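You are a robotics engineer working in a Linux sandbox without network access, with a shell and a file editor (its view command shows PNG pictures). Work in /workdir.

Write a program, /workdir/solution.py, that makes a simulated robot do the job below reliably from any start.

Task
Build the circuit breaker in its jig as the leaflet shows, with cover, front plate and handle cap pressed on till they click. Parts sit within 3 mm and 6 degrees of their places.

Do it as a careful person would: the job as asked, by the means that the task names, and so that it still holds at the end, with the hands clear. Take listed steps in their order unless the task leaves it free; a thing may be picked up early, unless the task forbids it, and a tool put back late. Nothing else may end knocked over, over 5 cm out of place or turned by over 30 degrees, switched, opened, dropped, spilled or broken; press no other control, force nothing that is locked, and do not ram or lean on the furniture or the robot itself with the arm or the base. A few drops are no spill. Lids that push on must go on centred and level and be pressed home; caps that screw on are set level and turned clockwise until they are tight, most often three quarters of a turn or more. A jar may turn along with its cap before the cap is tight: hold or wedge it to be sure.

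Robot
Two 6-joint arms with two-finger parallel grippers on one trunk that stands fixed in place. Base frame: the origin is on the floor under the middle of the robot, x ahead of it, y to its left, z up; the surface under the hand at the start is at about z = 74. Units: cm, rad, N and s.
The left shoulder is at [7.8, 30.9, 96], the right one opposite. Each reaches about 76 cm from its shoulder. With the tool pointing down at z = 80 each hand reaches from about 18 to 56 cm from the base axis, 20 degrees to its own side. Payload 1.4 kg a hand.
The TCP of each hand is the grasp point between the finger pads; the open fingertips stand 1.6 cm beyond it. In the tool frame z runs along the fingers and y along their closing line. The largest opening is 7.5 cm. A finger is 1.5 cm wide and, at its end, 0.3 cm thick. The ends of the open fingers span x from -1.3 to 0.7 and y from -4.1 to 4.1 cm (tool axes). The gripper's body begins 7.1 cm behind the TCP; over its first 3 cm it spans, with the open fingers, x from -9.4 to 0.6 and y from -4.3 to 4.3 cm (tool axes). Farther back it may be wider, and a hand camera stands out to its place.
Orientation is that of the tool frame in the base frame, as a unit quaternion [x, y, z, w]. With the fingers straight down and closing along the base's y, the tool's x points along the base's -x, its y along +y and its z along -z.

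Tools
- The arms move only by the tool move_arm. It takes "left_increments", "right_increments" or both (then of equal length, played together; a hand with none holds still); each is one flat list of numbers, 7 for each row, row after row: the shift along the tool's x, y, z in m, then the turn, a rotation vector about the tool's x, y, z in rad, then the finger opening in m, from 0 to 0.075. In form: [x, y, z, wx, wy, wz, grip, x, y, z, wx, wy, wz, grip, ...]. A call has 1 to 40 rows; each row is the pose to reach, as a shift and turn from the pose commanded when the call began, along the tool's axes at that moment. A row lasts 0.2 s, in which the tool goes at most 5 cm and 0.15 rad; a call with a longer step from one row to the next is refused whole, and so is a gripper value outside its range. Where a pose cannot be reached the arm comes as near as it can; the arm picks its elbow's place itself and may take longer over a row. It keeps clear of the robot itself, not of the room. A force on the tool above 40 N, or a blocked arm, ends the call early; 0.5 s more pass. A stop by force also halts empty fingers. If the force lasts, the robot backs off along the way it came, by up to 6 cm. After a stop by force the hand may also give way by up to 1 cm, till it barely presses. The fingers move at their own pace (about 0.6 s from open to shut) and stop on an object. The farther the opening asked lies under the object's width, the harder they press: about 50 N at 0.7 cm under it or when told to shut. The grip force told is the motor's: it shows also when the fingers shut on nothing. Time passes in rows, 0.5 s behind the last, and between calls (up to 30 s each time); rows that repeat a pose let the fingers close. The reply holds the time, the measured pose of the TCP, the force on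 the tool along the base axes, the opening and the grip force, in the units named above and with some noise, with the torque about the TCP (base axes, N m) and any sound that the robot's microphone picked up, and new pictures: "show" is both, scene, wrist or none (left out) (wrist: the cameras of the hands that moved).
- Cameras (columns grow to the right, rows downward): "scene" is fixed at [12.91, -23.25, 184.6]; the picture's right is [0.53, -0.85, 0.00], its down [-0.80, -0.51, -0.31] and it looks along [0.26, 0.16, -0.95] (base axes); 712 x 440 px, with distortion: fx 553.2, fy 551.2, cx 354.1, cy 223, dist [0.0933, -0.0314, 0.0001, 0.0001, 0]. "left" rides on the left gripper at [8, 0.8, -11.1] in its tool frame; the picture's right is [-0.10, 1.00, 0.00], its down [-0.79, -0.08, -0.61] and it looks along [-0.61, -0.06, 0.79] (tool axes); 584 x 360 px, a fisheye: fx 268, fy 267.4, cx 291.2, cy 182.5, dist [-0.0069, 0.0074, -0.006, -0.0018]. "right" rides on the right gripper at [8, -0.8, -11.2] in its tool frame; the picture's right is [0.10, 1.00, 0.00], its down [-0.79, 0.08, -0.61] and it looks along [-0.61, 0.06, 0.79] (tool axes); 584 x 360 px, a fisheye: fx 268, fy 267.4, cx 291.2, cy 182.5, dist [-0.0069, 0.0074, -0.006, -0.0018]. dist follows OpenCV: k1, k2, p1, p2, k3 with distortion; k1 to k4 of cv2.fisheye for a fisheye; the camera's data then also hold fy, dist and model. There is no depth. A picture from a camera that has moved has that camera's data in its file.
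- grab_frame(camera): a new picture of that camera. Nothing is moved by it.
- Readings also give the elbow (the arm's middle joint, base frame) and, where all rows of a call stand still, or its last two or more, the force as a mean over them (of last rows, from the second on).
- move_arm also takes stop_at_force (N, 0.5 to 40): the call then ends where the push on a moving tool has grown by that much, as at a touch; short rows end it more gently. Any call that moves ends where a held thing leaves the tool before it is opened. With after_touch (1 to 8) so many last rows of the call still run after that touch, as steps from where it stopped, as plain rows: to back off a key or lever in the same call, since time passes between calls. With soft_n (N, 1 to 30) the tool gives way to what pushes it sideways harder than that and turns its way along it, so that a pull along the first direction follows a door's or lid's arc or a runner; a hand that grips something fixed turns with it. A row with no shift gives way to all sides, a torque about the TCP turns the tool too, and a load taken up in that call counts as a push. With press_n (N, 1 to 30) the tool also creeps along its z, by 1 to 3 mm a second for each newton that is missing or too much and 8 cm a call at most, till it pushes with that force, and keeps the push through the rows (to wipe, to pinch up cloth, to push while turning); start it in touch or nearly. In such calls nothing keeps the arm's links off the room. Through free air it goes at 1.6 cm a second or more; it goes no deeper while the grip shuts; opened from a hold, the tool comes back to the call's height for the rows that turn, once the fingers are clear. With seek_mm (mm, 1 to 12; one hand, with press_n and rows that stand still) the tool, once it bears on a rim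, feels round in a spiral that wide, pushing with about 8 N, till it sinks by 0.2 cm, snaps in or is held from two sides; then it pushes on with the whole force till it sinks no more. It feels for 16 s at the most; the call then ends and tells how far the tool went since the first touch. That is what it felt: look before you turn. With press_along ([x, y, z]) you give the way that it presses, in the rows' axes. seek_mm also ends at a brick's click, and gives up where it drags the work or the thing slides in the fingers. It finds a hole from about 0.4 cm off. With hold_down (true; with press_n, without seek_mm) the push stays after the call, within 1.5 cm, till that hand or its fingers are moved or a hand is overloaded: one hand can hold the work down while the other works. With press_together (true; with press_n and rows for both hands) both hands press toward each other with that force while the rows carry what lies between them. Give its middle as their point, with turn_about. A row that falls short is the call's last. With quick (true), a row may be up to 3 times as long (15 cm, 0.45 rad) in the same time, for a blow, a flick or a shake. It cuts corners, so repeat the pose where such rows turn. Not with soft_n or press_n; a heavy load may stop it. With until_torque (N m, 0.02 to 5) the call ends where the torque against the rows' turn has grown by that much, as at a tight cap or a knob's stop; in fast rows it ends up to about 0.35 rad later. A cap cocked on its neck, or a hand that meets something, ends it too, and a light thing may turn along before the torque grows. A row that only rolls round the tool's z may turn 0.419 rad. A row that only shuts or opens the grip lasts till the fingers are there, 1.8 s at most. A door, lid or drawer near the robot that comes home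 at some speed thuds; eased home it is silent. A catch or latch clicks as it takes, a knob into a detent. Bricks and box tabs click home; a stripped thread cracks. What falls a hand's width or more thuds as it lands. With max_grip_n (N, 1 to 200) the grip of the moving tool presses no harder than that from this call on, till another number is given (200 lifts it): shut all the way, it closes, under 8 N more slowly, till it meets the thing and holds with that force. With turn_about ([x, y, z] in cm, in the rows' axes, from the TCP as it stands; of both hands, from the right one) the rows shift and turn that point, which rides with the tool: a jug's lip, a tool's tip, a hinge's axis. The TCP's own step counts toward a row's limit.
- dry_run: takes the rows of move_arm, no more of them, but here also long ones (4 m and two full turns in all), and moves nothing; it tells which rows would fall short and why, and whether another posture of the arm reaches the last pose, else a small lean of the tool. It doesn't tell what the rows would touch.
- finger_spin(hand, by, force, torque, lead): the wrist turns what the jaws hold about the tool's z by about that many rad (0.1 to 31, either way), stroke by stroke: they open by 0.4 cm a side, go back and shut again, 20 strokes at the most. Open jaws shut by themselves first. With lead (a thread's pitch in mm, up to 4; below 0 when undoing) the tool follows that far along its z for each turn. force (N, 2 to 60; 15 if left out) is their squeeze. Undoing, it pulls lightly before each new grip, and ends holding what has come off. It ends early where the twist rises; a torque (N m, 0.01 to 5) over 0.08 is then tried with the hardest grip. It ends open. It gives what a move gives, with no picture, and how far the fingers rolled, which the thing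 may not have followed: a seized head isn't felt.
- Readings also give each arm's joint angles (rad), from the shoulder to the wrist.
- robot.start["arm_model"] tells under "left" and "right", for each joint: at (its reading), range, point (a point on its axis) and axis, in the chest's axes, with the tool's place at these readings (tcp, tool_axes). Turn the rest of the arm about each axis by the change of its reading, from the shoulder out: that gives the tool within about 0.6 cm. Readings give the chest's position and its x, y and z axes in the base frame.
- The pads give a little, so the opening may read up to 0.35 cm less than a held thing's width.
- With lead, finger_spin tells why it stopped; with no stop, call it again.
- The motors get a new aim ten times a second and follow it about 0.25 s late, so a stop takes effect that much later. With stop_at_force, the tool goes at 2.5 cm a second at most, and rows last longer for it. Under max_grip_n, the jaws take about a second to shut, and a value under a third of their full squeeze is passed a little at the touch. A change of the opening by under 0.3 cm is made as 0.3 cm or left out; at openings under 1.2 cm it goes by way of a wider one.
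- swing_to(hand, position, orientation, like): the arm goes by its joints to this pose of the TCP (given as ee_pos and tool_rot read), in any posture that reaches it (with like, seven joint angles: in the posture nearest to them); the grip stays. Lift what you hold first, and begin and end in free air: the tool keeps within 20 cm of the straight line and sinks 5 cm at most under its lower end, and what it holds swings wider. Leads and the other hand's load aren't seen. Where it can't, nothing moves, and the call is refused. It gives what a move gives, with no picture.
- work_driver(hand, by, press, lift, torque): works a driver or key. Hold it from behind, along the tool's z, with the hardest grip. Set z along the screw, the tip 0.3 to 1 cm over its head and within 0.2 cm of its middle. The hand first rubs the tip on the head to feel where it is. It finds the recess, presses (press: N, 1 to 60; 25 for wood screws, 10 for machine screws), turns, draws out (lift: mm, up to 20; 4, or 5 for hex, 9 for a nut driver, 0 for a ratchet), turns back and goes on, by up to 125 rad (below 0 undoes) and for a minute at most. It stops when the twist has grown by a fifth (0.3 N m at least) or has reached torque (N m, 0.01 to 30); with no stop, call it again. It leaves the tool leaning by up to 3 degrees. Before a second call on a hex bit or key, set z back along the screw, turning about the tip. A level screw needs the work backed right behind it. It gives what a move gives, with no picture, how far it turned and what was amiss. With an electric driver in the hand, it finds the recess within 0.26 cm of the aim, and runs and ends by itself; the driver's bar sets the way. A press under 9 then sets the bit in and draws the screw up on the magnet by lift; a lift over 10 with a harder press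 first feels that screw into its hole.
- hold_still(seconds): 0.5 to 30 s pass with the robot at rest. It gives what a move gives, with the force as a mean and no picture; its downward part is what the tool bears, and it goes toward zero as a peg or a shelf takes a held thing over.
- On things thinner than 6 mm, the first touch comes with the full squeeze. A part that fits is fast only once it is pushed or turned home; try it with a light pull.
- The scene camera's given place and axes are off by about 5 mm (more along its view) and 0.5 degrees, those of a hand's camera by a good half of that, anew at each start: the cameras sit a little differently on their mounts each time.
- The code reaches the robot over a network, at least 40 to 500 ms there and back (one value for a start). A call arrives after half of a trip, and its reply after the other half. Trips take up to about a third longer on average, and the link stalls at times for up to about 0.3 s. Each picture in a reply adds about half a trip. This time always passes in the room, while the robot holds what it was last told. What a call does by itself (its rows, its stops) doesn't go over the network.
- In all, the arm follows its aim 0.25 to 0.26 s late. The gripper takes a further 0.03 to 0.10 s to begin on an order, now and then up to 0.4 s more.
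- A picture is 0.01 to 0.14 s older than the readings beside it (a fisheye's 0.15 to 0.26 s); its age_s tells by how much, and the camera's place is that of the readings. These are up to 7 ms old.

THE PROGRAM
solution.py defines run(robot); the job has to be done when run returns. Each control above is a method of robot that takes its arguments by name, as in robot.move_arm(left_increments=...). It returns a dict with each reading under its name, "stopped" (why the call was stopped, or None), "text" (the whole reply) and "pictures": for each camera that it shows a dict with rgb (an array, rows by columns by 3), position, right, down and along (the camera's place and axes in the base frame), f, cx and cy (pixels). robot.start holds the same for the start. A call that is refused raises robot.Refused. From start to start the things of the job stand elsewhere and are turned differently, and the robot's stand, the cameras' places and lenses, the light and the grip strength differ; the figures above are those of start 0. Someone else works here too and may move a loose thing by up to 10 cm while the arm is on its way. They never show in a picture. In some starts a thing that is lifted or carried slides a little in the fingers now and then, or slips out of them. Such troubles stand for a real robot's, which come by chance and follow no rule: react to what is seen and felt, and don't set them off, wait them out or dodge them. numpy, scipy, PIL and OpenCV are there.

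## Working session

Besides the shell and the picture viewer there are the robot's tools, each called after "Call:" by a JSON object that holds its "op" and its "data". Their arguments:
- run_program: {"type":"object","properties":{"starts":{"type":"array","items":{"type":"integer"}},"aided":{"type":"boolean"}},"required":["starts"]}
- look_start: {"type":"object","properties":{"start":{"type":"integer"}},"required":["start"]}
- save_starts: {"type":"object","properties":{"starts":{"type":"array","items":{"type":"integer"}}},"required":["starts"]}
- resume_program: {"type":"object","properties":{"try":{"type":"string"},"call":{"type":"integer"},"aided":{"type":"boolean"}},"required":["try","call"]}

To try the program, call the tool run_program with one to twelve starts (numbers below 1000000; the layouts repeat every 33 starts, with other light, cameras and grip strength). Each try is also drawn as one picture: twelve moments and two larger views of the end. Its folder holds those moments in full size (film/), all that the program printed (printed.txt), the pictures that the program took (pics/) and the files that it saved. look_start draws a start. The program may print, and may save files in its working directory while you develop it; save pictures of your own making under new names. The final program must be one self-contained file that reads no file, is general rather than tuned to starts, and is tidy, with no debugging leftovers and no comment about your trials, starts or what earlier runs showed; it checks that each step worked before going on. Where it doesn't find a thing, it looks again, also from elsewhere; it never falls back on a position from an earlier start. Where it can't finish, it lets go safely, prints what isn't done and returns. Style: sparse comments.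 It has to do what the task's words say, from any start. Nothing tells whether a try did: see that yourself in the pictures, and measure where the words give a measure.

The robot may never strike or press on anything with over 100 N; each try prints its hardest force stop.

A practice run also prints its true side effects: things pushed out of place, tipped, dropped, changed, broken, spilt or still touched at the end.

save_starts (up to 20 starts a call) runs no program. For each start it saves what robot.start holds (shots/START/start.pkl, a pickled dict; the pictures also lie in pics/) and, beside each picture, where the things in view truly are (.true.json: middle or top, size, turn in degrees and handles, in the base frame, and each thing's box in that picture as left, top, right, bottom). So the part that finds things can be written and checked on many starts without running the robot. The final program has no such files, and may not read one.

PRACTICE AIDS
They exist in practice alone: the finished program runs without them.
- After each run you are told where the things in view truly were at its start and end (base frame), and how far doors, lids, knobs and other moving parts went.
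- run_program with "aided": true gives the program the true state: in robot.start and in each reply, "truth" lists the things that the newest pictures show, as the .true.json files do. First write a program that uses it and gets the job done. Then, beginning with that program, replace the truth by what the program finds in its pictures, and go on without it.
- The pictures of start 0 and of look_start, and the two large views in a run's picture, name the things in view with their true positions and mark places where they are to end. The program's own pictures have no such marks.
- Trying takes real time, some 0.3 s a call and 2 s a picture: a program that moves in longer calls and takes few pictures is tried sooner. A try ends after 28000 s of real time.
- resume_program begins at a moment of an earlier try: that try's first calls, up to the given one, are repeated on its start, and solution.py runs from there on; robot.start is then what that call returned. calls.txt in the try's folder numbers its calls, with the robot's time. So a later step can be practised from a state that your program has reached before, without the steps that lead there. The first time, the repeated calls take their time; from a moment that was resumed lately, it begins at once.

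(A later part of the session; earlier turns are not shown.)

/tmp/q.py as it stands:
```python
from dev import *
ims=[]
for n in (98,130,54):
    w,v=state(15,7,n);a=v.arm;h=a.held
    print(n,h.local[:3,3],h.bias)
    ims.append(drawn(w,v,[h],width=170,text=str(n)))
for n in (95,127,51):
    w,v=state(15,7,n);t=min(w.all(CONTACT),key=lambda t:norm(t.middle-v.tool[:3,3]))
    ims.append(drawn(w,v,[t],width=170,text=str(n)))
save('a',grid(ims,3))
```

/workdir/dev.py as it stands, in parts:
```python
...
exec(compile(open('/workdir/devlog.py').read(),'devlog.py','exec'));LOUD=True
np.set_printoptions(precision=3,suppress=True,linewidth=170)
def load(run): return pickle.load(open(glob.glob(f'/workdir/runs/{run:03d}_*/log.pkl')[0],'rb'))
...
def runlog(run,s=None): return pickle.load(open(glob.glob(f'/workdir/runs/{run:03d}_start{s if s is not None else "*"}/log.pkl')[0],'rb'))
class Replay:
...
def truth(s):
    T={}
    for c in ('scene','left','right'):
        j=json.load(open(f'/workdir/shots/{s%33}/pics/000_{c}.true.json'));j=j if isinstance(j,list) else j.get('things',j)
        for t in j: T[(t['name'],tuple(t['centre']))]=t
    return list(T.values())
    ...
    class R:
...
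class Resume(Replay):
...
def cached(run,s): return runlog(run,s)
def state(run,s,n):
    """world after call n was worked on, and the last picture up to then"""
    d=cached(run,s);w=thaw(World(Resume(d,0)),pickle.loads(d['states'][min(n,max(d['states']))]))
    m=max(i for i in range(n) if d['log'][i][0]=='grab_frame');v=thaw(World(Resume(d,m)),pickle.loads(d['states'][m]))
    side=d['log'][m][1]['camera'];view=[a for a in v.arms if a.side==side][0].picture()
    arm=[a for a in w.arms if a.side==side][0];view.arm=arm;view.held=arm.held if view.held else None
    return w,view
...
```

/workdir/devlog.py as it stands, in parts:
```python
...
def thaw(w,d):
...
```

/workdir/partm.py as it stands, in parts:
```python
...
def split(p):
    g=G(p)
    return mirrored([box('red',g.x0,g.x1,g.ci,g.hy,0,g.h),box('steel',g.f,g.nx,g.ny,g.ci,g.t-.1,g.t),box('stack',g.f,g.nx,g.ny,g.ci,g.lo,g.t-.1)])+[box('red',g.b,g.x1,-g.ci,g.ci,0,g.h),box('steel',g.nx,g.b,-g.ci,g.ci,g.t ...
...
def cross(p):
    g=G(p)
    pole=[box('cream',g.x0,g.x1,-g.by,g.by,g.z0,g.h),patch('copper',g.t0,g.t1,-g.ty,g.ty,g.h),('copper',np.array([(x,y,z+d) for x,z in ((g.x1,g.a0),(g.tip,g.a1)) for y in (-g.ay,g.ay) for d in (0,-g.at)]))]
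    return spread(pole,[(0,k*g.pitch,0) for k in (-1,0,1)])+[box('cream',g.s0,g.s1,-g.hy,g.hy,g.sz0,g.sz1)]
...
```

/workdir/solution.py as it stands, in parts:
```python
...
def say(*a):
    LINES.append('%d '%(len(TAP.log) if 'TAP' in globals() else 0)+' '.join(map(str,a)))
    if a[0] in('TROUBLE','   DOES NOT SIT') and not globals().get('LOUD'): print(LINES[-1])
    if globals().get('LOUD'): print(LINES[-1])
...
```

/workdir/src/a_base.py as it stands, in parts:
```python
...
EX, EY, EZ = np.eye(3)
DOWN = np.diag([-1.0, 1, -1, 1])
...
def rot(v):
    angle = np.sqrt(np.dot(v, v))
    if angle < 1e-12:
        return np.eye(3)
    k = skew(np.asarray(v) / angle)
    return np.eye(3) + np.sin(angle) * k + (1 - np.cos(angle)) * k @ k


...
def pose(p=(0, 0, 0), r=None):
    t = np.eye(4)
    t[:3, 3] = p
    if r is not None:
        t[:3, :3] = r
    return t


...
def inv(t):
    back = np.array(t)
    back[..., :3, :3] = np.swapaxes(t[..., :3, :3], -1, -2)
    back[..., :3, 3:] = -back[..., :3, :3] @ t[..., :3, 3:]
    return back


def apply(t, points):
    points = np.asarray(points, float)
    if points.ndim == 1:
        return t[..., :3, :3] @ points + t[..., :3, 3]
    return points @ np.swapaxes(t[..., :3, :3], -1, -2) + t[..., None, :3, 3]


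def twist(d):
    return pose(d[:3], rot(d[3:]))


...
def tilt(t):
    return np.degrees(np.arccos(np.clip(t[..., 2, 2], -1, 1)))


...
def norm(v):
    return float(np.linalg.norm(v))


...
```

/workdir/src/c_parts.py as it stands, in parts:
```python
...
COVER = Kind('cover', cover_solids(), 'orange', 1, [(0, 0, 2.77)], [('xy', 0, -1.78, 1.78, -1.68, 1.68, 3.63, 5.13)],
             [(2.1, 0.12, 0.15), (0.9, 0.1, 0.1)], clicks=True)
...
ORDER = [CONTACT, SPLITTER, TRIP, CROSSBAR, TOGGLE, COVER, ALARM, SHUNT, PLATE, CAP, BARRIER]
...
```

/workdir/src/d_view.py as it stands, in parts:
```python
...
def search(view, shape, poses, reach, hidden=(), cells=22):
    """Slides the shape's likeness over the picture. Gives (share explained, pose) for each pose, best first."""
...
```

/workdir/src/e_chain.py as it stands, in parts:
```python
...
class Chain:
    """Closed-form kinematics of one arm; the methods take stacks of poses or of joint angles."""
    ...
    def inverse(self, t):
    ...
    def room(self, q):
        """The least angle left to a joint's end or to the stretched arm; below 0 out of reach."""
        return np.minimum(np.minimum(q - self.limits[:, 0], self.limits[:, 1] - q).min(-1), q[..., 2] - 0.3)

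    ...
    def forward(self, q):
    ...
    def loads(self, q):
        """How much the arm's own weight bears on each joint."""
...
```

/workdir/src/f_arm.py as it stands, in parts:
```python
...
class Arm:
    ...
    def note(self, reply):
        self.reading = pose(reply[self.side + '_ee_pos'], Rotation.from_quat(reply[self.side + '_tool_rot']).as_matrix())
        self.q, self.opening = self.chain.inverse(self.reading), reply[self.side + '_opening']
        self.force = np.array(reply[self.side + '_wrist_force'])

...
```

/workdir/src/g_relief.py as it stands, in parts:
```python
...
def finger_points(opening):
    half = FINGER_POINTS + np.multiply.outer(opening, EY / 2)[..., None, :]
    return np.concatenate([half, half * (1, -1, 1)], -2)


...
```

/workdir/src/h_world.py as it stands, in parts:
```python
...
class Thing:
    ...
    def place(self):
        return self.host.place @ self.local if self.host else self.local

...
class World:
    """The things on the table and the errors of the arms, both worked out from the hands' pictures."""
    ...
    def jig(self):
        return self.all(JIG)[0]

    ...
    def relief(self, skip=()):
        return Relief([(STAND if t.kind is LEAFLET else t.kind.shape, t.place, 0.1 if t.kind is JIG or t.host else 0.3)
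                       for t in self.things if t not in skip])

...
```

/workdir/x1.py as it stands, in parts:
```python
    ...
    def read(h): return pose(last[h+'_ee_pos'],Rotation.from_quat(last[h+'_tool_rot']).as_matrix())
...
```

View /workdir/v/a.png

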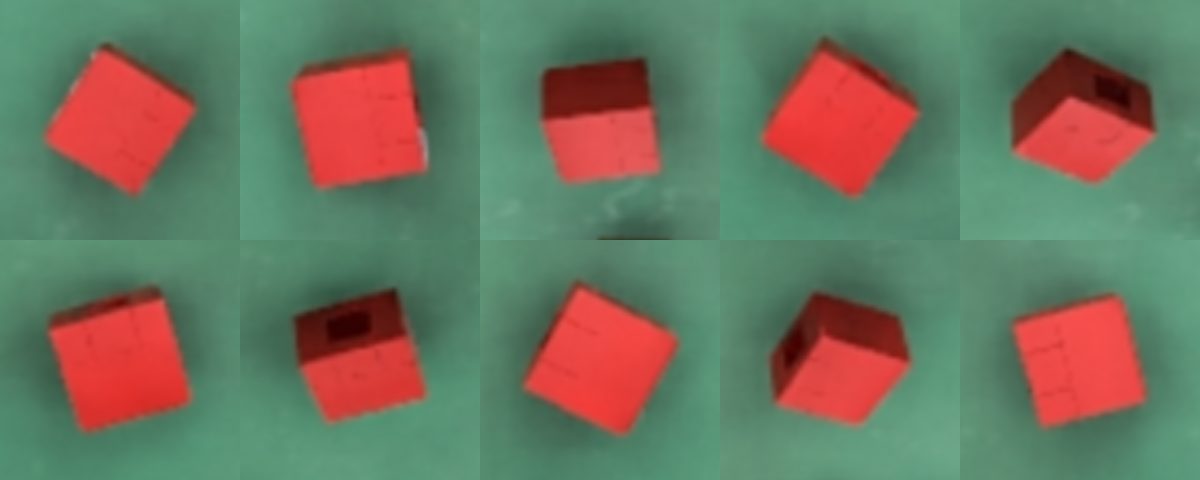

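```bash
cd /workdir && cat > py <<'E'
#!/bin/bash
cd /workdir; export OMP_NUM_THREADS=1 OPENBLAS_NUM_THREADS=1; cat > q_tmp$$.py; (echo "from dev import *"; cat q_tmp$$.py) > q_$$.py; rm q_tmp$$.py; python q_$$.py "$@"; mv q_$$.py /tmp/last_q.py
E
chmod +x py; sed -i 's/precision=3/precision=2/' dev.py; tail -n +2 /tmp/q.py | ./py
```

```text
98 [0.14 2.1  2.65] [-0.35  0.12  0.57]
130 [0.06 2.16 2.84] [-0.49  0.18  0.82]
54 [0.2  2.05 2.74] [-0.25  0.08  0.41]
```

View /workdir/v/a.png

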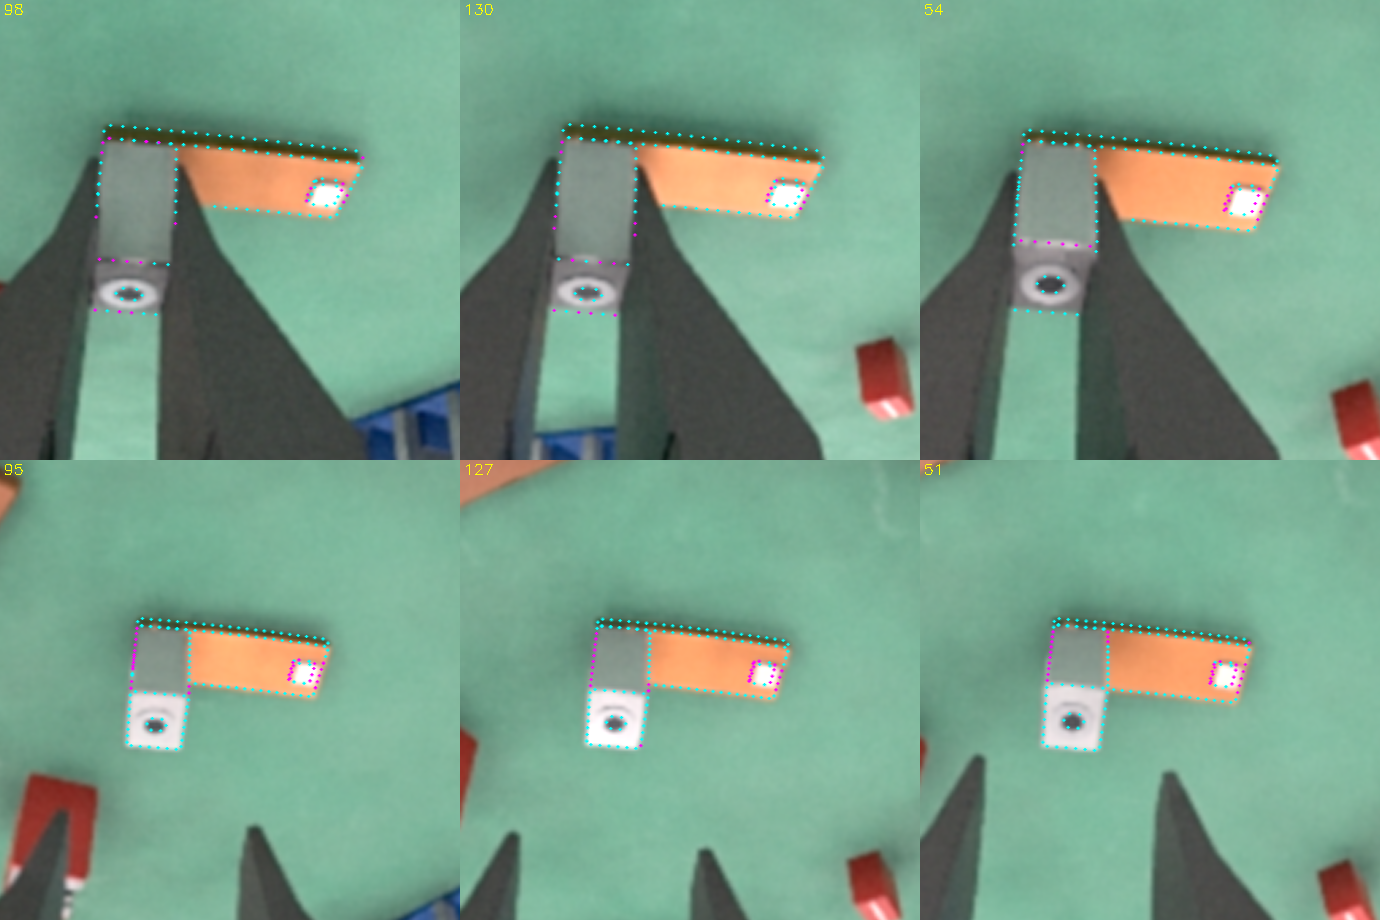

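```bash
cd /workdir && ./py <<'E'
for run in (12,13,14):
    d=runlog(run,15);n=[i for i,(a,b,c) in enumerate(d['log']) if 'truth' in c];print(run,len(d['log']),len(n))
    if n:
        for i in n[38:52]:
            a,b,c=d['log'][i];print(i,a,[(t['centre'] if 'centre' in t else t) for t in c['truth'] if t['name']=='fixed contact'])
        print(c['truth'][0])
print(truth(0)[0])
E
```

```text
12 225 0
13 201 0
14 92 0
{'name': 'fixed contact', 'centre': [51.4, -14.5, 75.7], 'size': [2.0, 5.5, 3.4], 'yaw': -91.0, 'tilt': 0, 'foot_top_z': [74.0, 77.4], 'box': [315, 179, 333, 218]}
```

```bash
cd /workdir && ./py <<'E'
def blocked(run,s,ns):
  for n in ns:
    w,v=state(run,s,n);a=v.arm;d=cached(run,s);a.note(d['log'][n-1][2])
    st=thaw(World(Resume(d,0)),pickle.loads(d['states'][n-1]));b=[x for x in st.arms if x.side==a.side][0]
    cmd=a.q+a.lag
    print(s,n,'q',np.degrees(a.q).round(1),'lag',(a.lag*1000).round(),'lead',(b.lead*1000).round(),'room %.2f'%a.chain.room(a.q), 'aim-q',((cmd-b.lead-a.q)*1000).round())
blocked(15,15,(388,390,398,400,408,410));blocked(15,26,(84,86,96,98));blocked(15,5,(291,292,293,306,307,323,324))
d=cached(15,15)
for n in (386,387,389): print(n,d['log'][n][0],len(d['log'][n][1].get('right_increments',[]))//7,d['log'][n][2]['right_joint angles'],d['log'][n][2]['text'][-200:])
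d=cached(15,7)
for n,(a,b,c) in enumerate(d['log']):
    if c['stopped']: print(n,len(d['log']),c['text'][-500:])
E
```

```text
15 388 q [ 28.3 -25.1  25.1  80.   -0.8  12.4] lag [ -4.  -5. -18.  10.  -3.  -5.] lead [-6.  8.  2. -5. -6. -4.] room 0.14 aim-q [  2. -13. -20.  15.   3.  -2.]
15 390 q [ 28.2 -21.6  24.8  74.3  -0.7  11.6] lag [-4. 13.  5. -4. -3. -4.] lead [ -4.  -5. -18.  10.  -3.  -5.] room 0.13 aim-q [ -0.  18.  23. -14.   0.   2.]
15 398 q [ 28.2 -23.2  21.4  81.9  -0.9  13. ] lag [ -3. -19.  19. -12.   0.  -5.] lead [-6.  8.  2. -5. -6. -4.] room 0.07 aim-q [  3. -27.  17.  -7.   6.  -1.]
15 400 q [ 28.1 -21.8  25.4  73.7  -0.6  11.9] lag [ -3.   7.  25. -14.  -1.  -7.] lead [ -3. -19.  19. -12.   0.  -5.] room 0.14 aim-q [-0. 27.  6. -1. -1. -2.]
15 408 q [ 28.1 -23.7  21.2  81.7  -0.9  12.7] lag [-1. -5. 12. -4. -0. -0.] lead [-6.  8.  2. -5. -6. -4.] room 0.07 aim-q [  5. -13.  10.   1.   6.   3.]
15 410 q [ 28.3 -21.5  27.3  72.5  -0.6  12. ] lag [ -3.  20. -13.  11.  -2.  -1.] lead [-1. -5. 12. -4. -0. -0.] room 0.18 aim-q [ -3.  25. -25.  15.  -1.  -1.]
26 84 q [ 51.4 -22.2  19.3  83.2   5.6  30.2] lag [ -4.  11. -18.   4.  -2.  -9.] lead [-6.  8.  2. -5. -6. -4.] room 0.04 aim-q [  2.   3. -20.   9.   4.  -5.]
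26 86 q [ 51.  -17.6  22.3  74.    6.   30. ] lag [ -5.  18.  -6.   3.  -4. -12.] lead [ -4.  11. -18.   4.  -2.  -9.] room 0.09 aim-q [-1.  7. 11. -1. -2. -4.]
26 96 q [ 59.  -73.7  71.2  87.6   0.4   2.5] lag [  4. -11.  -6.   6.  -5.  -6.] lead [-6.  8.  2. -5. -6. -4.] room 0.25 aim-q [ 10. -19.  -8.  10.   1.  -2.]
26 98 q [ 50.8 -17.5  23.   73.7   6.   30. ] lag [ -3.   5.  21.   2. -10.  -9.] lead [-5.  4. 12.  3. -8. -7.] room 0.10 aim-q [ 2.  1.  9. -1. -2. -1.]
5 291 q [ 59.9 -74.4  73.2  92.8  -3.8   2.9] lag [ 4. 11. -6.  6.  5.  6.] lead [-6.  8.  2. -5. -6. -4.] room 0.16 aim-q [10.  3. -8. 10. 11.  9.]Traceback (most recent call last):
  File "/workdir/q_5663.py", line 8, in <module>
    blocked(15,15,(388,390,398,400,408,410));blocked(15,26,(84,86,96,98));blocked(15,5,(291,292,293,306,307,323,324))
                                                                          ~~~~~~~^^^^^^^^^^^^^^^^^^^^^^^^^^^^^^^^^^^^
  File "/workdir/q_5663.py", line 4, in blocked
    w,v=state(run,s,n);a=v.arm;d=cached(run,s);a.note(d['log'][n-1][2])
                                               ~~~~~~^^^^^^^^^^^^^^^^^^
  File "/workdir/src/f_arm.py", line 22, in note
    self.reading = pose(reply[self.side + '_ee_pos'], Rotation.from_quat(reply[self.side + '_tool_rot']).as_matrix())
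                        ~~~~~^^^^^^^^^^^^^^^^^^^^^^^
KeyError: 'right_ee_pos'
```

```bash
cd /workdir && cat >> dev.py <<'E'
def commands(run,s):
    """per move: (n, side, joint commands of the rows, q before, q after, force)"""
    d=cached(run,s);st=d['start'];out=[];C={h:Chain(st,h) for h in('left','right')}
    rd=lambda r,h:pose(r[h+'_ee_pos'],Rotation.from_quat(r[h+'_tool_rot']).as_matrix())
    T={h:rd(st,h) for h in C};Q={h:C[h].inverse(T[h]) for h in C}
    for n,(name,kw,r) in enumerate(d['log']):
        if name!='move_arm': continue
        h='left' if 'left_increments' in kw else 'right';R=np.reshape(kw[h+'_increments'],(-1,7))
        P=np.array([T[h]]+[T[h]@pose(x[:3]*100,rot(x[3:6])) for x in R]);q=C[h].inverse(rd(r,h))
        out.append((n+1,h,C[h].inverse(P),Q[h],q,np.array(r[h+'_wrist_force'])));Q[h]=q
        T[h]=rd(r,h) if r['stopped'] or 'out of reach' in r['text'] else P[-1]
    return out
E
./py <<'E'
for s in (26,5):
    for n,h,P,q0,q,f in commands(15,s):
        st=pickle.loads(cached(15,s)['states'][n-1])
        if n>34 and n<135 and h=='right' and len(P)>9 and norm(f)<3 and np.abs(P[-1]-P[-2]).max()<1e-3 and np.abs(P[-1]-P[0]).max()<.3:
            print(s,n,len(P),'el %.0f'%np.degrees(q[2]),'lag',((P[-1]-q)*1000).round().astype(int),'last4',((P[-1]-P[-6])*1000).round().astype(int))
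E
```

```text
26 37 11 el 38 lag [ -4  12  12 -13  -7  -8] last4 [  0  10  40 -51   0   0]
26 39 18 el 42 lag [-4 22 -4 -3 -8 -7] last4 [  0  22  21 -43   0   0]
26 43 11 el 62 lag [-3 13  4 -7 -5 -2] last4 [  0  20  26 -47   0   0]
26 45 11 el 62 lag [ -3   8   9 -12  -1  -1] last4 [  0  23  21 -45   0   0]
26 48 16 el 62 lag [-4 12  1 -4 -4 -6] last4 [  0  23  21 -45   0   0]
26 50 16 el 62 lag [-4 10  6 -7 -2 -6] last4 [  0  23  21 -45   0   0]
26 52 16 el 62 lag [-4 10  7 -6 -3 -7] last4 [  0  23  21 -45   0   0]
26 56 15 el 62 lag [-4 12  4 -7 -4 -4] last4 [  0  23  21 -44   0   0]
26 58 16 el 62 lag [-4 13 -2 -2 -6 -3] last4 [  0  23  21 -44   0   0]
26 61 16 el 62 lag [-6 11  4 -7 -9 -8] last4 [  0  23  21 -45   0   0]
26 68 11 el 108 lag [-1 15  5 -8 -5 -5] last4 [  0  33  28 -61   0   0]
26 70 16 el 112 lag [ -3   8  10 -17  -5  -6] last4 [  0  45  16 -61   0   0]
26 74 11 el 40 lag [-4  9  7 -9 -3 -5] last4 [  0  11  39 -50   0   0]
26 76 11 el 42 lag [-5 10  8 -8 -5 -9] last4 [  0  15  31 -46   0   0]
26 84 11 el 19 lag [-3  4 -3 -8 -3 -3] last4 [  0 -15  89 -74   0   0]
26 86 18 el 22 lag [-4 16  0 -5 -5 -6] last4 [  0  15  32 -47   0   0]
26 98 18 el 23 lag [-2 19 -8 -2 -5 -8] last4 [  0  16  30 -46   0   0]
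26 102 11 el 66 lag [-3 15 -3 -4 -7 -4] last4 [  0  22  24 -46   0   0]
26 105 11 el 63 lag [-4 12 -7 -3 -4 -1] last4 [  0  21  25 -46   0   0]
26 107 19 el 66 lag [ -4  19   3 -16  -4  -5] last4 [  0  28  13 -41   0   0]
26 112 11 el 63 lag [-3 17  2 -8 -8 -3] last4 [  0  18  30 -49   0   0]
26 114 19 el 67 lag [-3 16  0 -6 -8 -5] last4 [  0  29  14 -43   0   0]
26 118 11 el 66 lag [ -4   8   7  -7 -11  -3] last4 [  0  22  24 -46   0   0]
26 120 11 el 68 lag [ -2   7   8 -11  -7  -5] last4 [  0  25  19 -45   0   0]
26 123 16 el 69 lag [ -7  10  -3  -7 -12  -5] last4 [  0  25  19 -45   0   0]
26 125 15 el 69 lag [ -6   7   4 -10  -7 -10] last4 [  0  25  19 -45   0   0]
26 127 16 el 69 lag [ -5   7  10 -11  -7  -7] last4 [  0  25  19 -45   0   0]
26 130 16 el 69 lag [-2 14  0 -2 -4  0] last4 [  0  25  19 -45   0   0]
26 132 16 el 69 lag [-5 14  1 -3 -8 -4] last4 [  0  25  19 -45   0   0]
26 134 16 el 70 lag [ -5  16  -1  -4 -11  -5] last4 [  0  25  19 -45   0   0]
5 39 18 el 22 lag [-4 16 -5  2 -2 -3] last4 [  0   8  39 -47   0   0]
5 43 11 el 76 lag [ -6   6  11 -11  -7  -7] last4 [  0  23  25 -49   0   0]
5 45 11 el 78 lag [ -3   9   5 -11  -6  -6] last4 [  0  26  20 -47   0   0]
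5 53 15 el 28 lag [ -5  19 -10   4  -4 -10] last4 [  0   6  47 -54   0   0]
5 55 16 el 28 lag [-5 22 -7  0 -7 -6] last4 [  0  21  21 -42   0   0]
5 59 11 el 52 lag [-5 11  2 -1  1 -7] last4 [  0  20  25 -45   0   0]
5 61 11 el 54 lag [-5 10  4 -1  0 -8] last4 [  0  23  19 -42   0   0]
5 64 16 el 53 lag [-4  7  9 -5  1 -6] last4 [  0  23  19 -42   0   0]
5 66 16 el 54 lag [-5 13 -4  2 -1 -2] last4 [  0  23  19 -42   0   0]
5 89 11 el 64 lag [ -5  10  10 -11  -8  -9] last4 [  0  17  31 -49   0   0]
5 91 18 el 66 lag [-3 10 12 -8 -3 -3] last4 [  0  28  15 -44   0   0]
5 95 11 el 79 lag [-5 12  0 -2 -6 -7] last4 [  0  24  24 -49   0   0]
5 97 12 el 80 lag [ -6   6  11 -11  -6 -10] last4 [  0  26  18 -45   0   0]
5 100 17 el 80 lag [-5 11  3 -4 -6 -6] last4 [  0  26  18 -45   0   0]
5 102 17 el 81 lag [-5  9 -4  4 -5 -9] last4 [  0  26  18 -45   0   0]
5 104 17 el 80 lag [-3 10  4 -4 -3 -7] last4 [  0  26  18 -45   0   0]
5 107 17 el 80 lag [-2  7  6 -8 -2 -6] last4 [  0  26  18 -45   0   0]
5 114 11 el 80 lag [-5 11  4 -2 -4 -8] last4 [  0  18  35 -53   0   0]
5 116 22 el 87 lag [ -5   6  12 -10  -5  -8] last4 [  0  33  16 -50   0   0]
5 120 11 el 70 lag [-8 10  6 -5 -6 -9] last4 [  0  20  29 -49   0   0]
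5 122 18 el 71 lag [-5 12  0 -1 -5 -5] last4 [  0  22  20 -42   0   0]
5 129 15 el 40 lag [-4 15  5 -5 -4 -8] last4 [  0   7  46 -53   0   0]
5 131 16 el 41 lag [-7 13  3 -3 -9 -7] last4 [  0  17  28 -45   0   0]
```

```bash
cd /workdir && ./py <<'E'
D=[]
for s in (26,5,15,7):
    C={h:Chain(cached(15,s)['start'],h) for h in('left','right')};said={}
    for l in open('runs/015_start%d/say.txt'%s): said[int(l.split()[0])]=l.split()[1]
    for n,h,P,q0,q,f in commands(15,s):
        st=pickle.loads(cached(15,s)['states'][n-1]);held=st['arms'][h=='right']['held']
        if n>34 and len(P)>9 and norm(f)<2.5 and np.abs(P[-1]-P[-2]).max()<1e-3 and np.abs(P[-1]-P[0]).max()<.45 and np.abs(P[-1]-P[-6])[[0,4,5]].max()<2e-3 and np.abs(P[-1]-P[-6]).max()>.02 and said.get(n)!='down':
            D.append((s,h,n,P[-1],q,(P[-1]-P[-6]),held[0] if held else None,C[h]))
lag=np.array([d[3]-d[4] for d in D]);ok=np.array([d[5][1]>.012 for d in D]);m=np.median(lag[ok],0);print(len(D),ok.sum(),m*1000)
E=[]
for s,h,n,p,q,mv,held,c in D:
    e=c.forward(q)[:3,3]-c.forward(p-m)[:3,3];o=np.array([np.cos(q[0]),np.sin(q[0]),0]);E.append((e@o,e@np.cross(EZ,o),e[2]))
E=np.array(E)
def st(name,i): 
    i=np.array(i)
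    if i.sum(): print(name,i.sum(),'mean',E[i].mean(0),'sd',E[i].std(0))
st('ok',ok);st('bad',~ok)
for s in (26,5,15,7):
    for h in('left','right'): st((s,h),[d[0]==s and d[1]==h for d in D]&ok)
for a,b in ((0,30),(30,45),(45,60),(60,75),(75,90),(90,130)): st((a,b),[a<np.degrees(d[4][2])<b for d in D]&ok)
for k in {d[6] for d in D}: st(k,[d[6]==k for d in D]&ok)
for a,b in ((-99,0),(0,8),(8,12),(12,16),(16,20),(20,30),(30,99)): st(('sh',a,b),[a<d[5][1]*1000<b for d in D])
for a,b in ((0,100),(100,200),(200,300),(300,450)): st(('n',a,b),[a<d[2]<b for d in D]&ok)
dd=np.array([E[i+1]-E[i] for i in range(len(D)-1) if D[i][0]==D[i+1][0] and np.abs(D[i][3]-D[i+1][3]).max()<.03]);print(len(dd),dd.std(0)/2**.5)
E
```

```text
302 267 [-5.24 11.87  2.88 -3.77 -5.13 -6.31]
ok 267 mean [-0.07  0.09 -0.05] sd [0.16 0.25 0.18]
bad 35 mean [-0.04  0.02  0.03] sd [0.11 0.27 0.25]
(26, 'left') 8 mean [ 0.01 -0.07  0.02] sd [0.1  0.05 0.17]
(26, 'right') 60 mean [-0.02 -0.04 -0.02] sd [0.11 0.12 0.17]
(5, 'left') 5 mean [-0.04 -0.09  0.09] sd [0.08 0.05 0.13]
(5, 'right') 61 mean [-0.02  0.04 -0.17] sd [0.16 0.21 0.2 ]
(15, 'left') 9 mean [-0.05 -0.07  0.07] sd [0.12 0.09 0.08]
(15, 'right') 102 mean [-0.16  0.25 -0.05] sd [0.15 0.28 0.14]
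(7, 'left') 4 mean [-0.05 -0.04  0.03] sd [0.13 0.04 0.16]
(7, 'right') 18 mean [ 0.03 -0.09  0.09] sd [0.09 0.07 0.14]
(0, 30) 4 mean [-0.04 -0.11  0.19] sd [0.04 0.05 0.08]
(30, 45) 14 mean [ 0.05 -0.09  0.11] sd [0.08 0.08 0.13]
(45, 60) 22 mean [0.06 0.07 0.07] sd [0.09 0.22 0.19]
(60, 75) 142 mean [-0.13  0.14 -0.05] sd [0.14 0.28 0.14]
(75, 90) 40 mean [ 0.03  0.04 -0.08] sd [0.16 0.24 0.2 ]
(90, 130) 45 mean [-0.08  0.02 -0.16] sd [0.12 0.18 0.19]
None 74 mean [ 0.04 -0.    0.12] sd [0.12 0.19 0.12]
fixed contact 136 mean [-0.14  0.14 -0.07] sd [0.13 0.27 0.1 ]
contact crossbar 5 mean [-0.02 -0.01 -0.22] sd [0.07 0.13 0.01]
trip unit 24 mean [-0.13 -0.02 -0.19] sd [0.09 0.07 0.09]
splitter pack 12 mean [-0.04  0.06 -0.04] sd [0.11 0.22 0.11]
toggle mechanism 8 mean [-0.1   0.05 -0.32] sd [0.08 0.09 0.12]
cover 8 mean [ 0.2   0.47 -0.52] sd [0.21 0.37 0.19]
('sh', -99, 0) 5 mean [-0.21 -0.09 -0.38] sd [0.13 0.05 0.24]
('sh', 0, 8) 8 mean [-0.02  0.11  0.07] sd [0.06 0.25 0.22]
('sh', 8, 12) 22 mean [-0.01  0.02  0.11] sd [0.09 0.29 0.14]
('sh', 12, 16) 15 mean [0.02 0.01 0.03] sd [0.08 0.21 0.16]
('sh', 16, 20) 20 mean [0.02 0.03 0.08] sd [0.16 0.17 0.16]
('sh', 20, 30) 191 mean [-0.08  0.11 -0.06] sd [0.16 0.27 0.17]
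('sh', 30, 99) 41 mean [-0.1   0.01 -0.11] sd [0.13 0.16 0.19]
('n', 0, 100) 60 mean [-0.04 -0.02 -0.01] sd [0.09 0.06 0.13]
('n', 100, 200) 92 mean [-0.04 -0.03 -0.05] sd [0.11 0.09 0.15]
('n', 200, 300) 61 mean [-0.09  0.11 -0.06] sd [0.14 0.27 0.17]
('n', 300, 450) 49 mean [-0.14  0.41 -0.1 ] sd [0.26 0.29 0.26]
121 [0.06 0.06 0.08]
```

```bash
cd /workdir && cat >> dev.py <<'E'
import re
def pecks(run,s):
    """(n, kind, seat, off(6), z commanded, force, last of its round)"""
    out=[];L=open('/workdir/runs/%03d_start%d/say.txt'%(run,s)).read().split('\n');K={k.name:k for k in ORDER}
    for i,l in enumerate(L):
        m=re.match(r'\d+ ([a-z ]+) \[([^\]]*)\] \w+ \[',l)
        if m and m[1] in K: kind=K[m[1]];p=np.array(m[2].split(),float);seat=min(kind.seats,key=lambda t:norm(t[:3,3]-p))
        if ' peck ' in l:
            v=[np.array(x.split(),float) for x in re.findall(r'\[([^\]]*)\]',l)]
            out.append((int(l.split()[0]),kind,seat,np.r_[v[1],np.radians(v[2])],float(re.search(r'\] (-?[\d.]+) \[',l)[1]),v[3],' peck ' not in L[i+1]))
    return out
def world_at(run,s,n):
    d=cached(run,s);return thaw(World(Resume(d,0)),pickle.loads(d['states'][min(n,max(d['states']))]))
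E
./py <<'E'
for s in (26,5,15,7):
    last=None
    for n,kind,seat,off,z,f,end in pecks(15,s):
        if not end or kind is COVER and n>345 and s==26 or n>364: continue
        if s==15 and n%3: continue
        w=world_at(15,s,n-1);a=[a for a in w.arms if a.held][0];h=a.held
        key=(kind,seat.tobytes())
        if key!=last: R=w.relief();last=key
        tool=w.jig.place@seat@twist(off)@inv(h.place);P=finger_points(h.width+.06);p=apply(tool,P)
        c=np.rint((p[:,:2]-R.CORNER)/R.CELL).astype(int);g=p[:,2]-R.fine[c[:,0],c[:,1]];i=g.argmin()
        lean=tilt(tool@DOWN)*np.sign(tool[2,0])
        if off[2]<1.3: print(s,n,kind.name[:5],seat[1,3],'off',off[:3],'F %.0f'%f[2],'lean %.0f'%lean,'gap %.2f'%g[i],'pt',P[i],'jig',apply(inv(w.jig.place),p[i]))
E
```

```text
26 46 fixed 0.0 off [-0.02  0.07  0.23] F 5 lean -10 gap 0.16 pt [-1.22 -0.75  0.73] jig [7.93 1.15 3.78]
26 49 fixed 0.0 off [-0.09  0.1   0.23] F 6 lean -9 gap 0.16 pt [-1.22 -1.2   0.73] jig [8.33 1.19 3.78]
26 51 fixed 0.0 off [-0.07  0.09  0.24] F 5 lean -9 gap 0.17 pt [-1.22 -0.75  0.73] jig [7.89 1.17 3.79]
26 53 fixed 0.0 off [-0.06  0.05  0.21] F 4 lean -9 gap 0.15 pt [-1.22 -0.75  0.73] jig [7.91 1.13 3.77]
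26 57 fixed 0.0 off [0.05 0.07 0.6 ] F 6 lean -9 gap 0.54 pt [-1.22 -0.75  0.73] jig [8.02 1.16 4.16]
26 59 fixed 0.0 off [0.07 0.02 0.61] F 7 lean -9 gap 0.56 pt [-1.22 -0.75  0.73] jig [8.04 1.12 4.18]
26 62 fixed 0.0 off [-0.04  0.07  0.22] F 6 lean -9 gap 0.16 pt [-1.22 -0.75  0.73] jig [7.93 1.17 3.78]
26 78 fixed 3.4 off [-0.01  0.05 -0.02] F 5 lean 1 gap 0.76 pt [-1.22  1.18  0.73] jig [5.98 4.68 4.38]
26 121 fixed -3.4 off [-0.04 -0.07  0.26] F 4 lean -10 gap 0.45 pt [0.63 1.05 1.63] jig [ 8.26 -2.81  2.37]
26 124 fixed -3.4 off [-0.08  0.1   0.5 ] F 6 lean -10 gap 0.71 pt [0.63 1.05 1.63] jig [ 8.22 -2.64  2.63]
26 126 fixed -3.4 off [0.06 0.1  0.49] F 6 lean -9 gap 0.70 pt [0.63 1.05 1.63] jig [ 8.37 -2.67  2.62]
26 128 fixed -3.4 off [-0.02 -0.08  0.31] F 5 lean -9 gap 0.35 pt [-1.47 -1.24  0.43] jig [ 6.   -4.71  3.97]
26 131 fixed -3.4 off [-0.01 -0.09  0.34] F 5 lean -9 gap 0.04 pt [-1.22 -1.2   0.73] jig [ 6.06 -4.55  3.66]
26 133 fixed -3.4 off [0.2  0.03 0.62] F 5 lean -9 gap 0.66 pt [-1.47 -1.24  0.43] jig [ 6.21 -4.62  4.28]
26 135 fixed -3.4 off [-0.02 -0.08  0.29] F 4 lean -9 gap 0.33 pt [-1.47 -1.24  0.43] jig [ 6.   -4.72  3.95]
26 138 fixed -3.4 off [-0.03 -0.08  0.3 ] F 5 lean -9 gap 0.35 pt [-1.47 -1.24  0.43] jig [ 5.99 -4.72  3.97]
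26 140 fixed -3.4 off [-0.06 -0.02  0.29] F 4 lean -9 gap 0.51 pt [0.63 0.74 1.63] jig [ 7.95 -2.78  2.43]
26 142 fixed -3.4 off [-0.07 -0.06  0.38] F 5 lean -9 gap 0.61 pt [0.63 0.74 1.63] jig [ 7.92 -2.82  2.53]
26 145 fixed -3.4 off [ 0.11 -0.1   0.8 ] F 6 lean -8 gap 0.26 pt [-0.97 -1.15  1.03] jig [ 6.22 -4.48  3.88]
26 147 fixed -3.4 off [-0.04  0.05  0.25] F 2 lean -7 gap 0.03 pt [-1.22 -1.2   0.73] jig [ 6.01 -4.54  3.65]
26 162 split 0.0 off [-0.07 -0.05  0.03] F 7 lean -0 gap 0.33 pt [ 0.63 -1.79  1.63] jig [ 3.95 -1.84  3.95]
26 178 split 3.4 off [-0.04 -0.05  0.08] F 2 lean -10 gap 0.06 pt [-0.19  1.6   1.63] jig [6.35 4.55 4.57]
26 194 split -3.4 off [-0.07 -0.04  0.1 ] F 9 lean -21 gap 0.75 pt [-0.45 -1.65  1.33] jig [ 6.25 -4.    5.26]
26 213 trip  0.0 off [ 0.1   0.07 -0.04] F 6 lean 0 gap 0.11 pt [-0.47 -1.79  1.63] jig [-4.84 -1.7   3.73]
26 228 trip  3.4 off [-0.04 -0.12  0.29] F 4 lean 2 gap 2.64 pt [-1.22 -1.5   0.73] jig [-3.    4.79  6.26]
26 232 trip  3.4 off [-0.03 -0.11  0.24] F 6 lean 3 gap 2.60 pt [-1.22  1.94  0.73] jig [-6.47  4.83  6.22]
26 248 trip  -3.4 off [-0.15 -0.1   0.04] F 9 lean -0 gap 1.87 pt [-0.97  1.89  1.03] jig [-2.66 -4.59  5.49]
26 264 conta 0.0 off [ 0.04 -0.06 -0.07] F 6 lean -0 gap 2.05 pt [-2.22 -1.64 -0.47] jig [1.67 1.55 5.67]
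26 327 toggl 0.0 off [-0.1  -0.09  0.17] F 6 lean -9 gap 1.04 pt [ 0.63 -1.79  1.63] jig [-0.82 -1.85  4.66]
26 343 cover 0.0 off [ 0.02 -0.04  0.02] F 6 lean -0 gap 0.80 pt [ 0.36 -1.8   1.63] jig [ 1.78 -0.38  6.67]
5 47 fixed 0.0 off [-0.03 -0.16 -0.19] F 6 lean -9 gap 0.02 pt [-1.22  0.75  0.73] jig [ 7.94 -1.08  3.64]
5 62 fixed 3.4 off [-0.02 -0.04  0.22] F 2 lean 20 gap 0.66 pt [0.63 1.04 1.63] jig [6.2  2.21 4.28]
5 65 fixed 3.4 off [ 0.07 -0.03  0.38] F 3 lean 20 gap 0.82 pt [0.63 1.04 1.63] jig [6.28 2.21 4.44]
5 68 fixed 3.4 off [-0.03  0.02 -0.21] F 4 lean 20 gap 0.22 pt [ 0.63 -1.04  1.63] jig [8.29 2.27 3.84]
5 98 fixed -3.4 off [-0.04 -0.01  0.36] F 6 lean -10 gap 0.16 pt [-1.22 -0.75  0.73] jig [ 7.94 -2.25  3.78]
5 101 fixed -3.4 off [ 0.09 -0.    0.69] F 7 lean -10 gap 0.52 pt [-1.22 -0.75  0.73] jig [ 8.05 -2.22  4.14]
5 103 fixed -3.4 off [-0.11 -0.03  0.38] F 6 lean -10 gap 0.20 pt [-1.22 -0.75  0.73] jig [ 7.86 -2.27  3.82]
5 105 fixed -3.4 off [ 0.09 -0.08  0.69] F 7 lean -10 gap 0.52 pt [-1.22 -0.75  0.73] jig [ 8.06 -2.32  4.14]
5 108 fixed -3.4 off [-0.06 -0.02  0.42] F 6 lean -10 gap 0.24 pt [-1.22 -0.75  0.73] jig [ 7.92 -2.25  3.86]
5 123 split 0.0 off [ 0.03 -0.07  0.12] F 6 lean 3 gap 0.24 pt [-0.47 -1.79  1.63] jig [ 4.28 -1.87  3.86]
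5 137 split 3.4 off [ 0.11 -0.02  1.22] F 1 lean -18 gap 0.05 pt [ 0.63 -1.77  1.63] jig [4.49 1.62 5.8 ]
5 167 split -3.4 off [-0.07  0.01  0.41] F 4 lean -0 gap -0.25 pt [-1.22 -1.3   0.73] jig [ 6.   -1.51  5.5 ]
5 187 trip  0.0 off [-0.03  0.09  0.08] F 9 lean -0 gap 0.22 pt [ 0.63 -1.8   1.63] jig [-6.07 -1.71  3.84]
5 203 trip  3.4 off [-0.04 -0.01 -0.03] F 9 lean -0 gap 0.69 pt [-1.72  1.5   0.13] jig [-2.96  1.55  6.25]
5 218 trip  -3.4 off [ 0.04 -0.02  0.38] F 1 lean -20 gap -0.14 pt [0.62 1.82 1.33] jig [-5.61 -1.61  5.42]
5 221 trip  -3.4 off [ 0.06 -0.04  0.59] F 1 lean -20 gap 0.35 pt [0.62 1.86 1.03] jig [-5.7  -1.58  5.91]
5 223 trip  -3.4 off [ 0.02 -0.04  0.55] F 0 lean -20 gap 0.30 pt [0.62 1.86 1.03] jig [-5.73 -1.58  5.86]
5 225 trip  -3.4 off [ 0.07 -0.05  0.5 ] F -0 lean -20 gap 0.25 pt [0.62 1.86 1.03] jig [-5.71 -1.59  5.81]
5 228 trip  -3.4 off [ 0.06 -0.02  0.46] F 1 lean -20 gap -0.07 pt [0.62 1.82 1.33] jig [-5.6  -1.6   5.49]
5 230 trip  -3.4 off [0.08 0.06 0.61] F 0 lean -20 gap -0.20 pt [0.63 1.77 1.63] jig [-5.48 -1.58  5.36]
5 232 trip  -3.4 off [0.01 0.02 0.5 ] F -0 lean -20 gap -0.31 pt [0.63 1.77 1.63] jig [-5.56 -1.61  5.25]
5 235 trip  -3.4 off [0.06 0.01 0.59] F 1 lean -20 gap 0.07 pt [0.62 1.82 1.33] jig [-5.6  -1.59  5.63]
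5 237 trip  -3.4 off [-0.02 -0.01  0.54] F 1 lean -20 gap 0.02 pt [0.62 1.82 1.33] jig [-5.68 -1.61  5.58]
5 239 trip  -3.4 off [0.01 0.02 0.56] F 0 lean -20 gap -0.25 pt [0.63 1.77 1.63] jig [-5.55 -1.61  5.31]
5 242 trip  -3.4 off [ 0.05 -0.04  0.54] F -1 lean -20 gap 0.30 pt [0.62 1.86 1.03] jig [-5.7  -1.59  5.86]
5 244 trip  -3.4 off [ 0.04 -0.01  0.59] F -0 lean -20 gap 0.07 pt [0.62 1.82 1.33] jig [-5.62 -1.59  5.63]
5 260 conta 0.0 off [-0.02  0.14  0.39] F 10 lean 1 gap 1.95 pt [-1.72  1.54  0.13] jig [ 1.56 -1.57  5.57]
5 264 conta 0.0 off [-0.    0.27  0.33] F 8 lean 2 gap 2.02 pt [-1.72  1.54  0.13] jig [ 1.57 -1.6   5.64]
5 338 toggl 0.0 off [ 0.23 -0.04 -0.19] F 9 lean -21 gap 0.30 pt [0.63 1.8  1.63] jig [-0.84  1.73  3.92]
5 341 toggl 0.0 off [ 0.18 -0.02 -0.18] F 10 lean -21 gap 0.31 pt [0.63 1.8  1.63] jig [-0.88  1.74  3.93]
5 344 toggl 0.0 off [ 0.19 -0.03 -0.16] F 8 lean -21 gap 0.33 pt [0.63 1.8  1.63] jig [-0.89  1.71  3.95]
5 362 cover 0.0 off [0.01 0.03 0.04] F 6 lean -1 gap 0.74 pt [ 0.36 -1.8   1.63] jig [ 1.81 -0.39  6.61]
15 51 fixed 0.0 off [-0.09  0.08  0.26] F 3 lean -10 gap 0.09 pt [-1.22 -1.19  0.73] jig [8.32 1.13 3.71]
15 60 fixed 0.0 off [0.08 0.07 0.51] F 7 lean -9 gap 0.33 pt [-1.22  1.19  0.73] jig [6.1  1.14 3.95]
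15 63 fixed 0.0 off [-0.06  0.12  0.27] F 4 lean -9 gap 0.09 pt [-1.22  1.19  0.73] jig [5.96 1.18 3.71]
15 66 fixed 0.0 off [-0.14  0.03  0.39] F 6 lean -9 gap 0.55 pt [-1.47  0.75  0.43] jig [6.32 1.3  4.17]
15 69 fixed 0.0 off [0.   0.25 0.4 ] F 6 lean -9 gap -0.10 pt [-0.97 -0.75  1.03] jig [7.94 1.11 3.52]
15 78 fixed 0.0 off [-0.29  0.1   0.44] F 6 lean -9 gap 0.26 pt [-1.22  0.75  0.73] jig [6.17 1.17 3.88]
15 87 fixed 0.0 off [-0.23  0.18  0.36] F 4 lean -9 gap 0.18 pt [-1.22  0.75  0.73] jig [6.23 1.26 3.8 ]
15 90 fixed 0.0 off [-0.03  0.14  0.25] F 5 lean -9 gap 0.07 pt [-1.22  1.19  0.73] jig [5.99 1.21 3.69]
15 99 fixed 0.0 off [-0.13  0.18  0.29] F 4 lean -9 gap 0.12 pt [-1.22  0.75  0.73] jig [6.32 1.26 3.74]
15 117 fixed 0.0 off [0.07 0.04 0.5 ] F 5 lean -9 gap 0.43 pt [-1.47  1.24  0.43] jig [6.03 1.23 4.05]
15 120 fixed 0.0 off [-0.12  0.06  0.3 ] F 5 lean -9 gap 0.24 pt [-1.47  0.75  0.43] jig [6.34 1.24 3.86]
15 129 fixed 0.0 off [-0.05  0.08  0.3 ] F 4 lean -9 gap 0.24 pt [-1.47  0.75  0.43] jig [6.4  1.27 3.86]
15 138 fixed 0.0 off [-0.14 -0.02  0.41] F 5 lean -9 gap 0.34 pt [-1.47  0.75  0.43] jig [6.3  1.19 3.96]
15 141 fixed 0.0 off [-0.07  0.09  0.3 ] F 5 lean -9 gap 0.24 pt [-1.47  0.75  0.43] jig [6.39 1.28 3.86]
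15 150 fixed 0.0 off [-0.04  0.06  0.34] F 4 lean -9 gap 0.28 pt [-1.47  1.24  0.43] jig [5.94 1.25 3.9 ]
15 156 fixed 0.0 off [0.01 0.19 0.52] F 4 lean -9 gap 0.11 pt [-1.22 -0.75  0.73] jig [7.98 1.17 3.73]
15 165 fixed 0.0 off [0.23 0.18 0.54] F 6 lean -9 gap 0.14 pt [-1.22  1.19  0.73] jig [6.24 1.19 3.76]
15 168 fixed 0.0 off [-0.19  0.12  0.33] F 5 lean -9 gap 0.27 pt [-1.47  0.75  0.43] jig [6.27 1.31 3.89]
15 189 fixed 0.0 off [-0.03  0.01  0.09] F 7 lean -10 gap 0.35 pt [-1.47 -0.75  0.43] jig [7.97 1.2  3.97]
15 276 fixed -3.4 off [0.14 0.08 0.56] F 5 lean -10 gap 0.78 pt [-1.47 -0.75  0.43] jig [ 8.13 -2.17  4.4 ]
15 279 fixed -3.4 off [-0.01  0.09  0.28] F 3 lean -9 gap 0.49 pt [-1.47 -0.75  0.43] jig [ 7.97 -2.15  4.11]
15 288 fixed -3.4 off [0.25 0.01 0.52] F 5 lean -9 gap 0.73 pt [-1.47 -0.75  0.43] jig [ 8.23 -2.22  4.35]
15 294 fixed -3.4 off [-0.1   0.14  0.28] F 4 lean -9 gap 0.17 pt [-1.22 -0.75  0.73] jig [ 7.87 -2.31  3.79]
15 303 fixed -3.4 off [-0.19  0.1   0.31] F 4 lean -9 gap 0.52 pt [-1.47  0.75  0.43] jig [ 6.28 -2.11  4.14]
15 306 fixed -3.4 off [-0.07  0.11  0.29] F 4 lean -9 gap 0.16 pt [-1.22 -0.75  0.73] jig [ 7.9  -2.32  3.78]
15 321 fixed -3.4 off [-0.35  0.06  0.37] F 4 lean -9 gap 0.58 pt [-1.47  0.75  0.43] jig [ 6.11 -2.16  4.2 ]
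15 351 fixed -3.4 off [-0.08  0.02  0.38] F 4 lean -9 gap 0.41 pt [-1.47  0.75  0.43] jig [ 6.35 -2.16  4.03]
15 360 fixed -3.4 off [-0.02 -0.05  0.39] F 4 lean -7 gap 0.50 pt [-1.47 -0.75  0.43] jig [ 7.9  -2.14  4.12]
15 363 fixed -3.4 off [-0.05 -0.03  0.37] F 3 lean -7 gap 0.15 pt [-1.22 -0.75  0.73] jig [ 7.89 -2.31  3.77]
7 59 fixed 0.0 off [ 0.1  -0.04  0.6 ] F 6 lean -6 gap 0.62 pt [-1.22  1.19  0.73] jig [6.09 1.15 4.24]
7 62 fixed 0.0 off [-0.02  0.04  0.29] F 3 lean -6 gap 0.34 pt [-1.22  1.19  0.73] jig [5.97 1.25 3.96]
7 64 fixed 0.0 off [-0.11  0.04  0.29] F 4 lean -6 gap 0.33 pt [-1.22  0.74  0.73] jig [6.34 1.25 3.95]
7 66 fixed 0.0 off [0.06 0.02 0.58] F 7 lean -6 gap 0.61 pt [-1.22  1.19  0.73] jig [6.06 1.23 4.23]
7 69 fixed 0.0 off [-0.02 -0.06  0.48] F 6 lean -6 gap 0.54 pt [-1.22 -0.74  0.73] jig [7.91 1.16 4.16]
7 71 fixed 0.0 off [-0.07  0.1   0.28] F 3 lean -6 gap 0.33 pt [-1.22  0.74  0.73] jig [6.37 1.31 3.95]
7 73 fixed 0.0 off [-0.09  0.09  0.22] F 3 lean -6 gap 0.28 pt [-1.22  0.74  0.73] jig [6.36 1.29 3.9 ]
```

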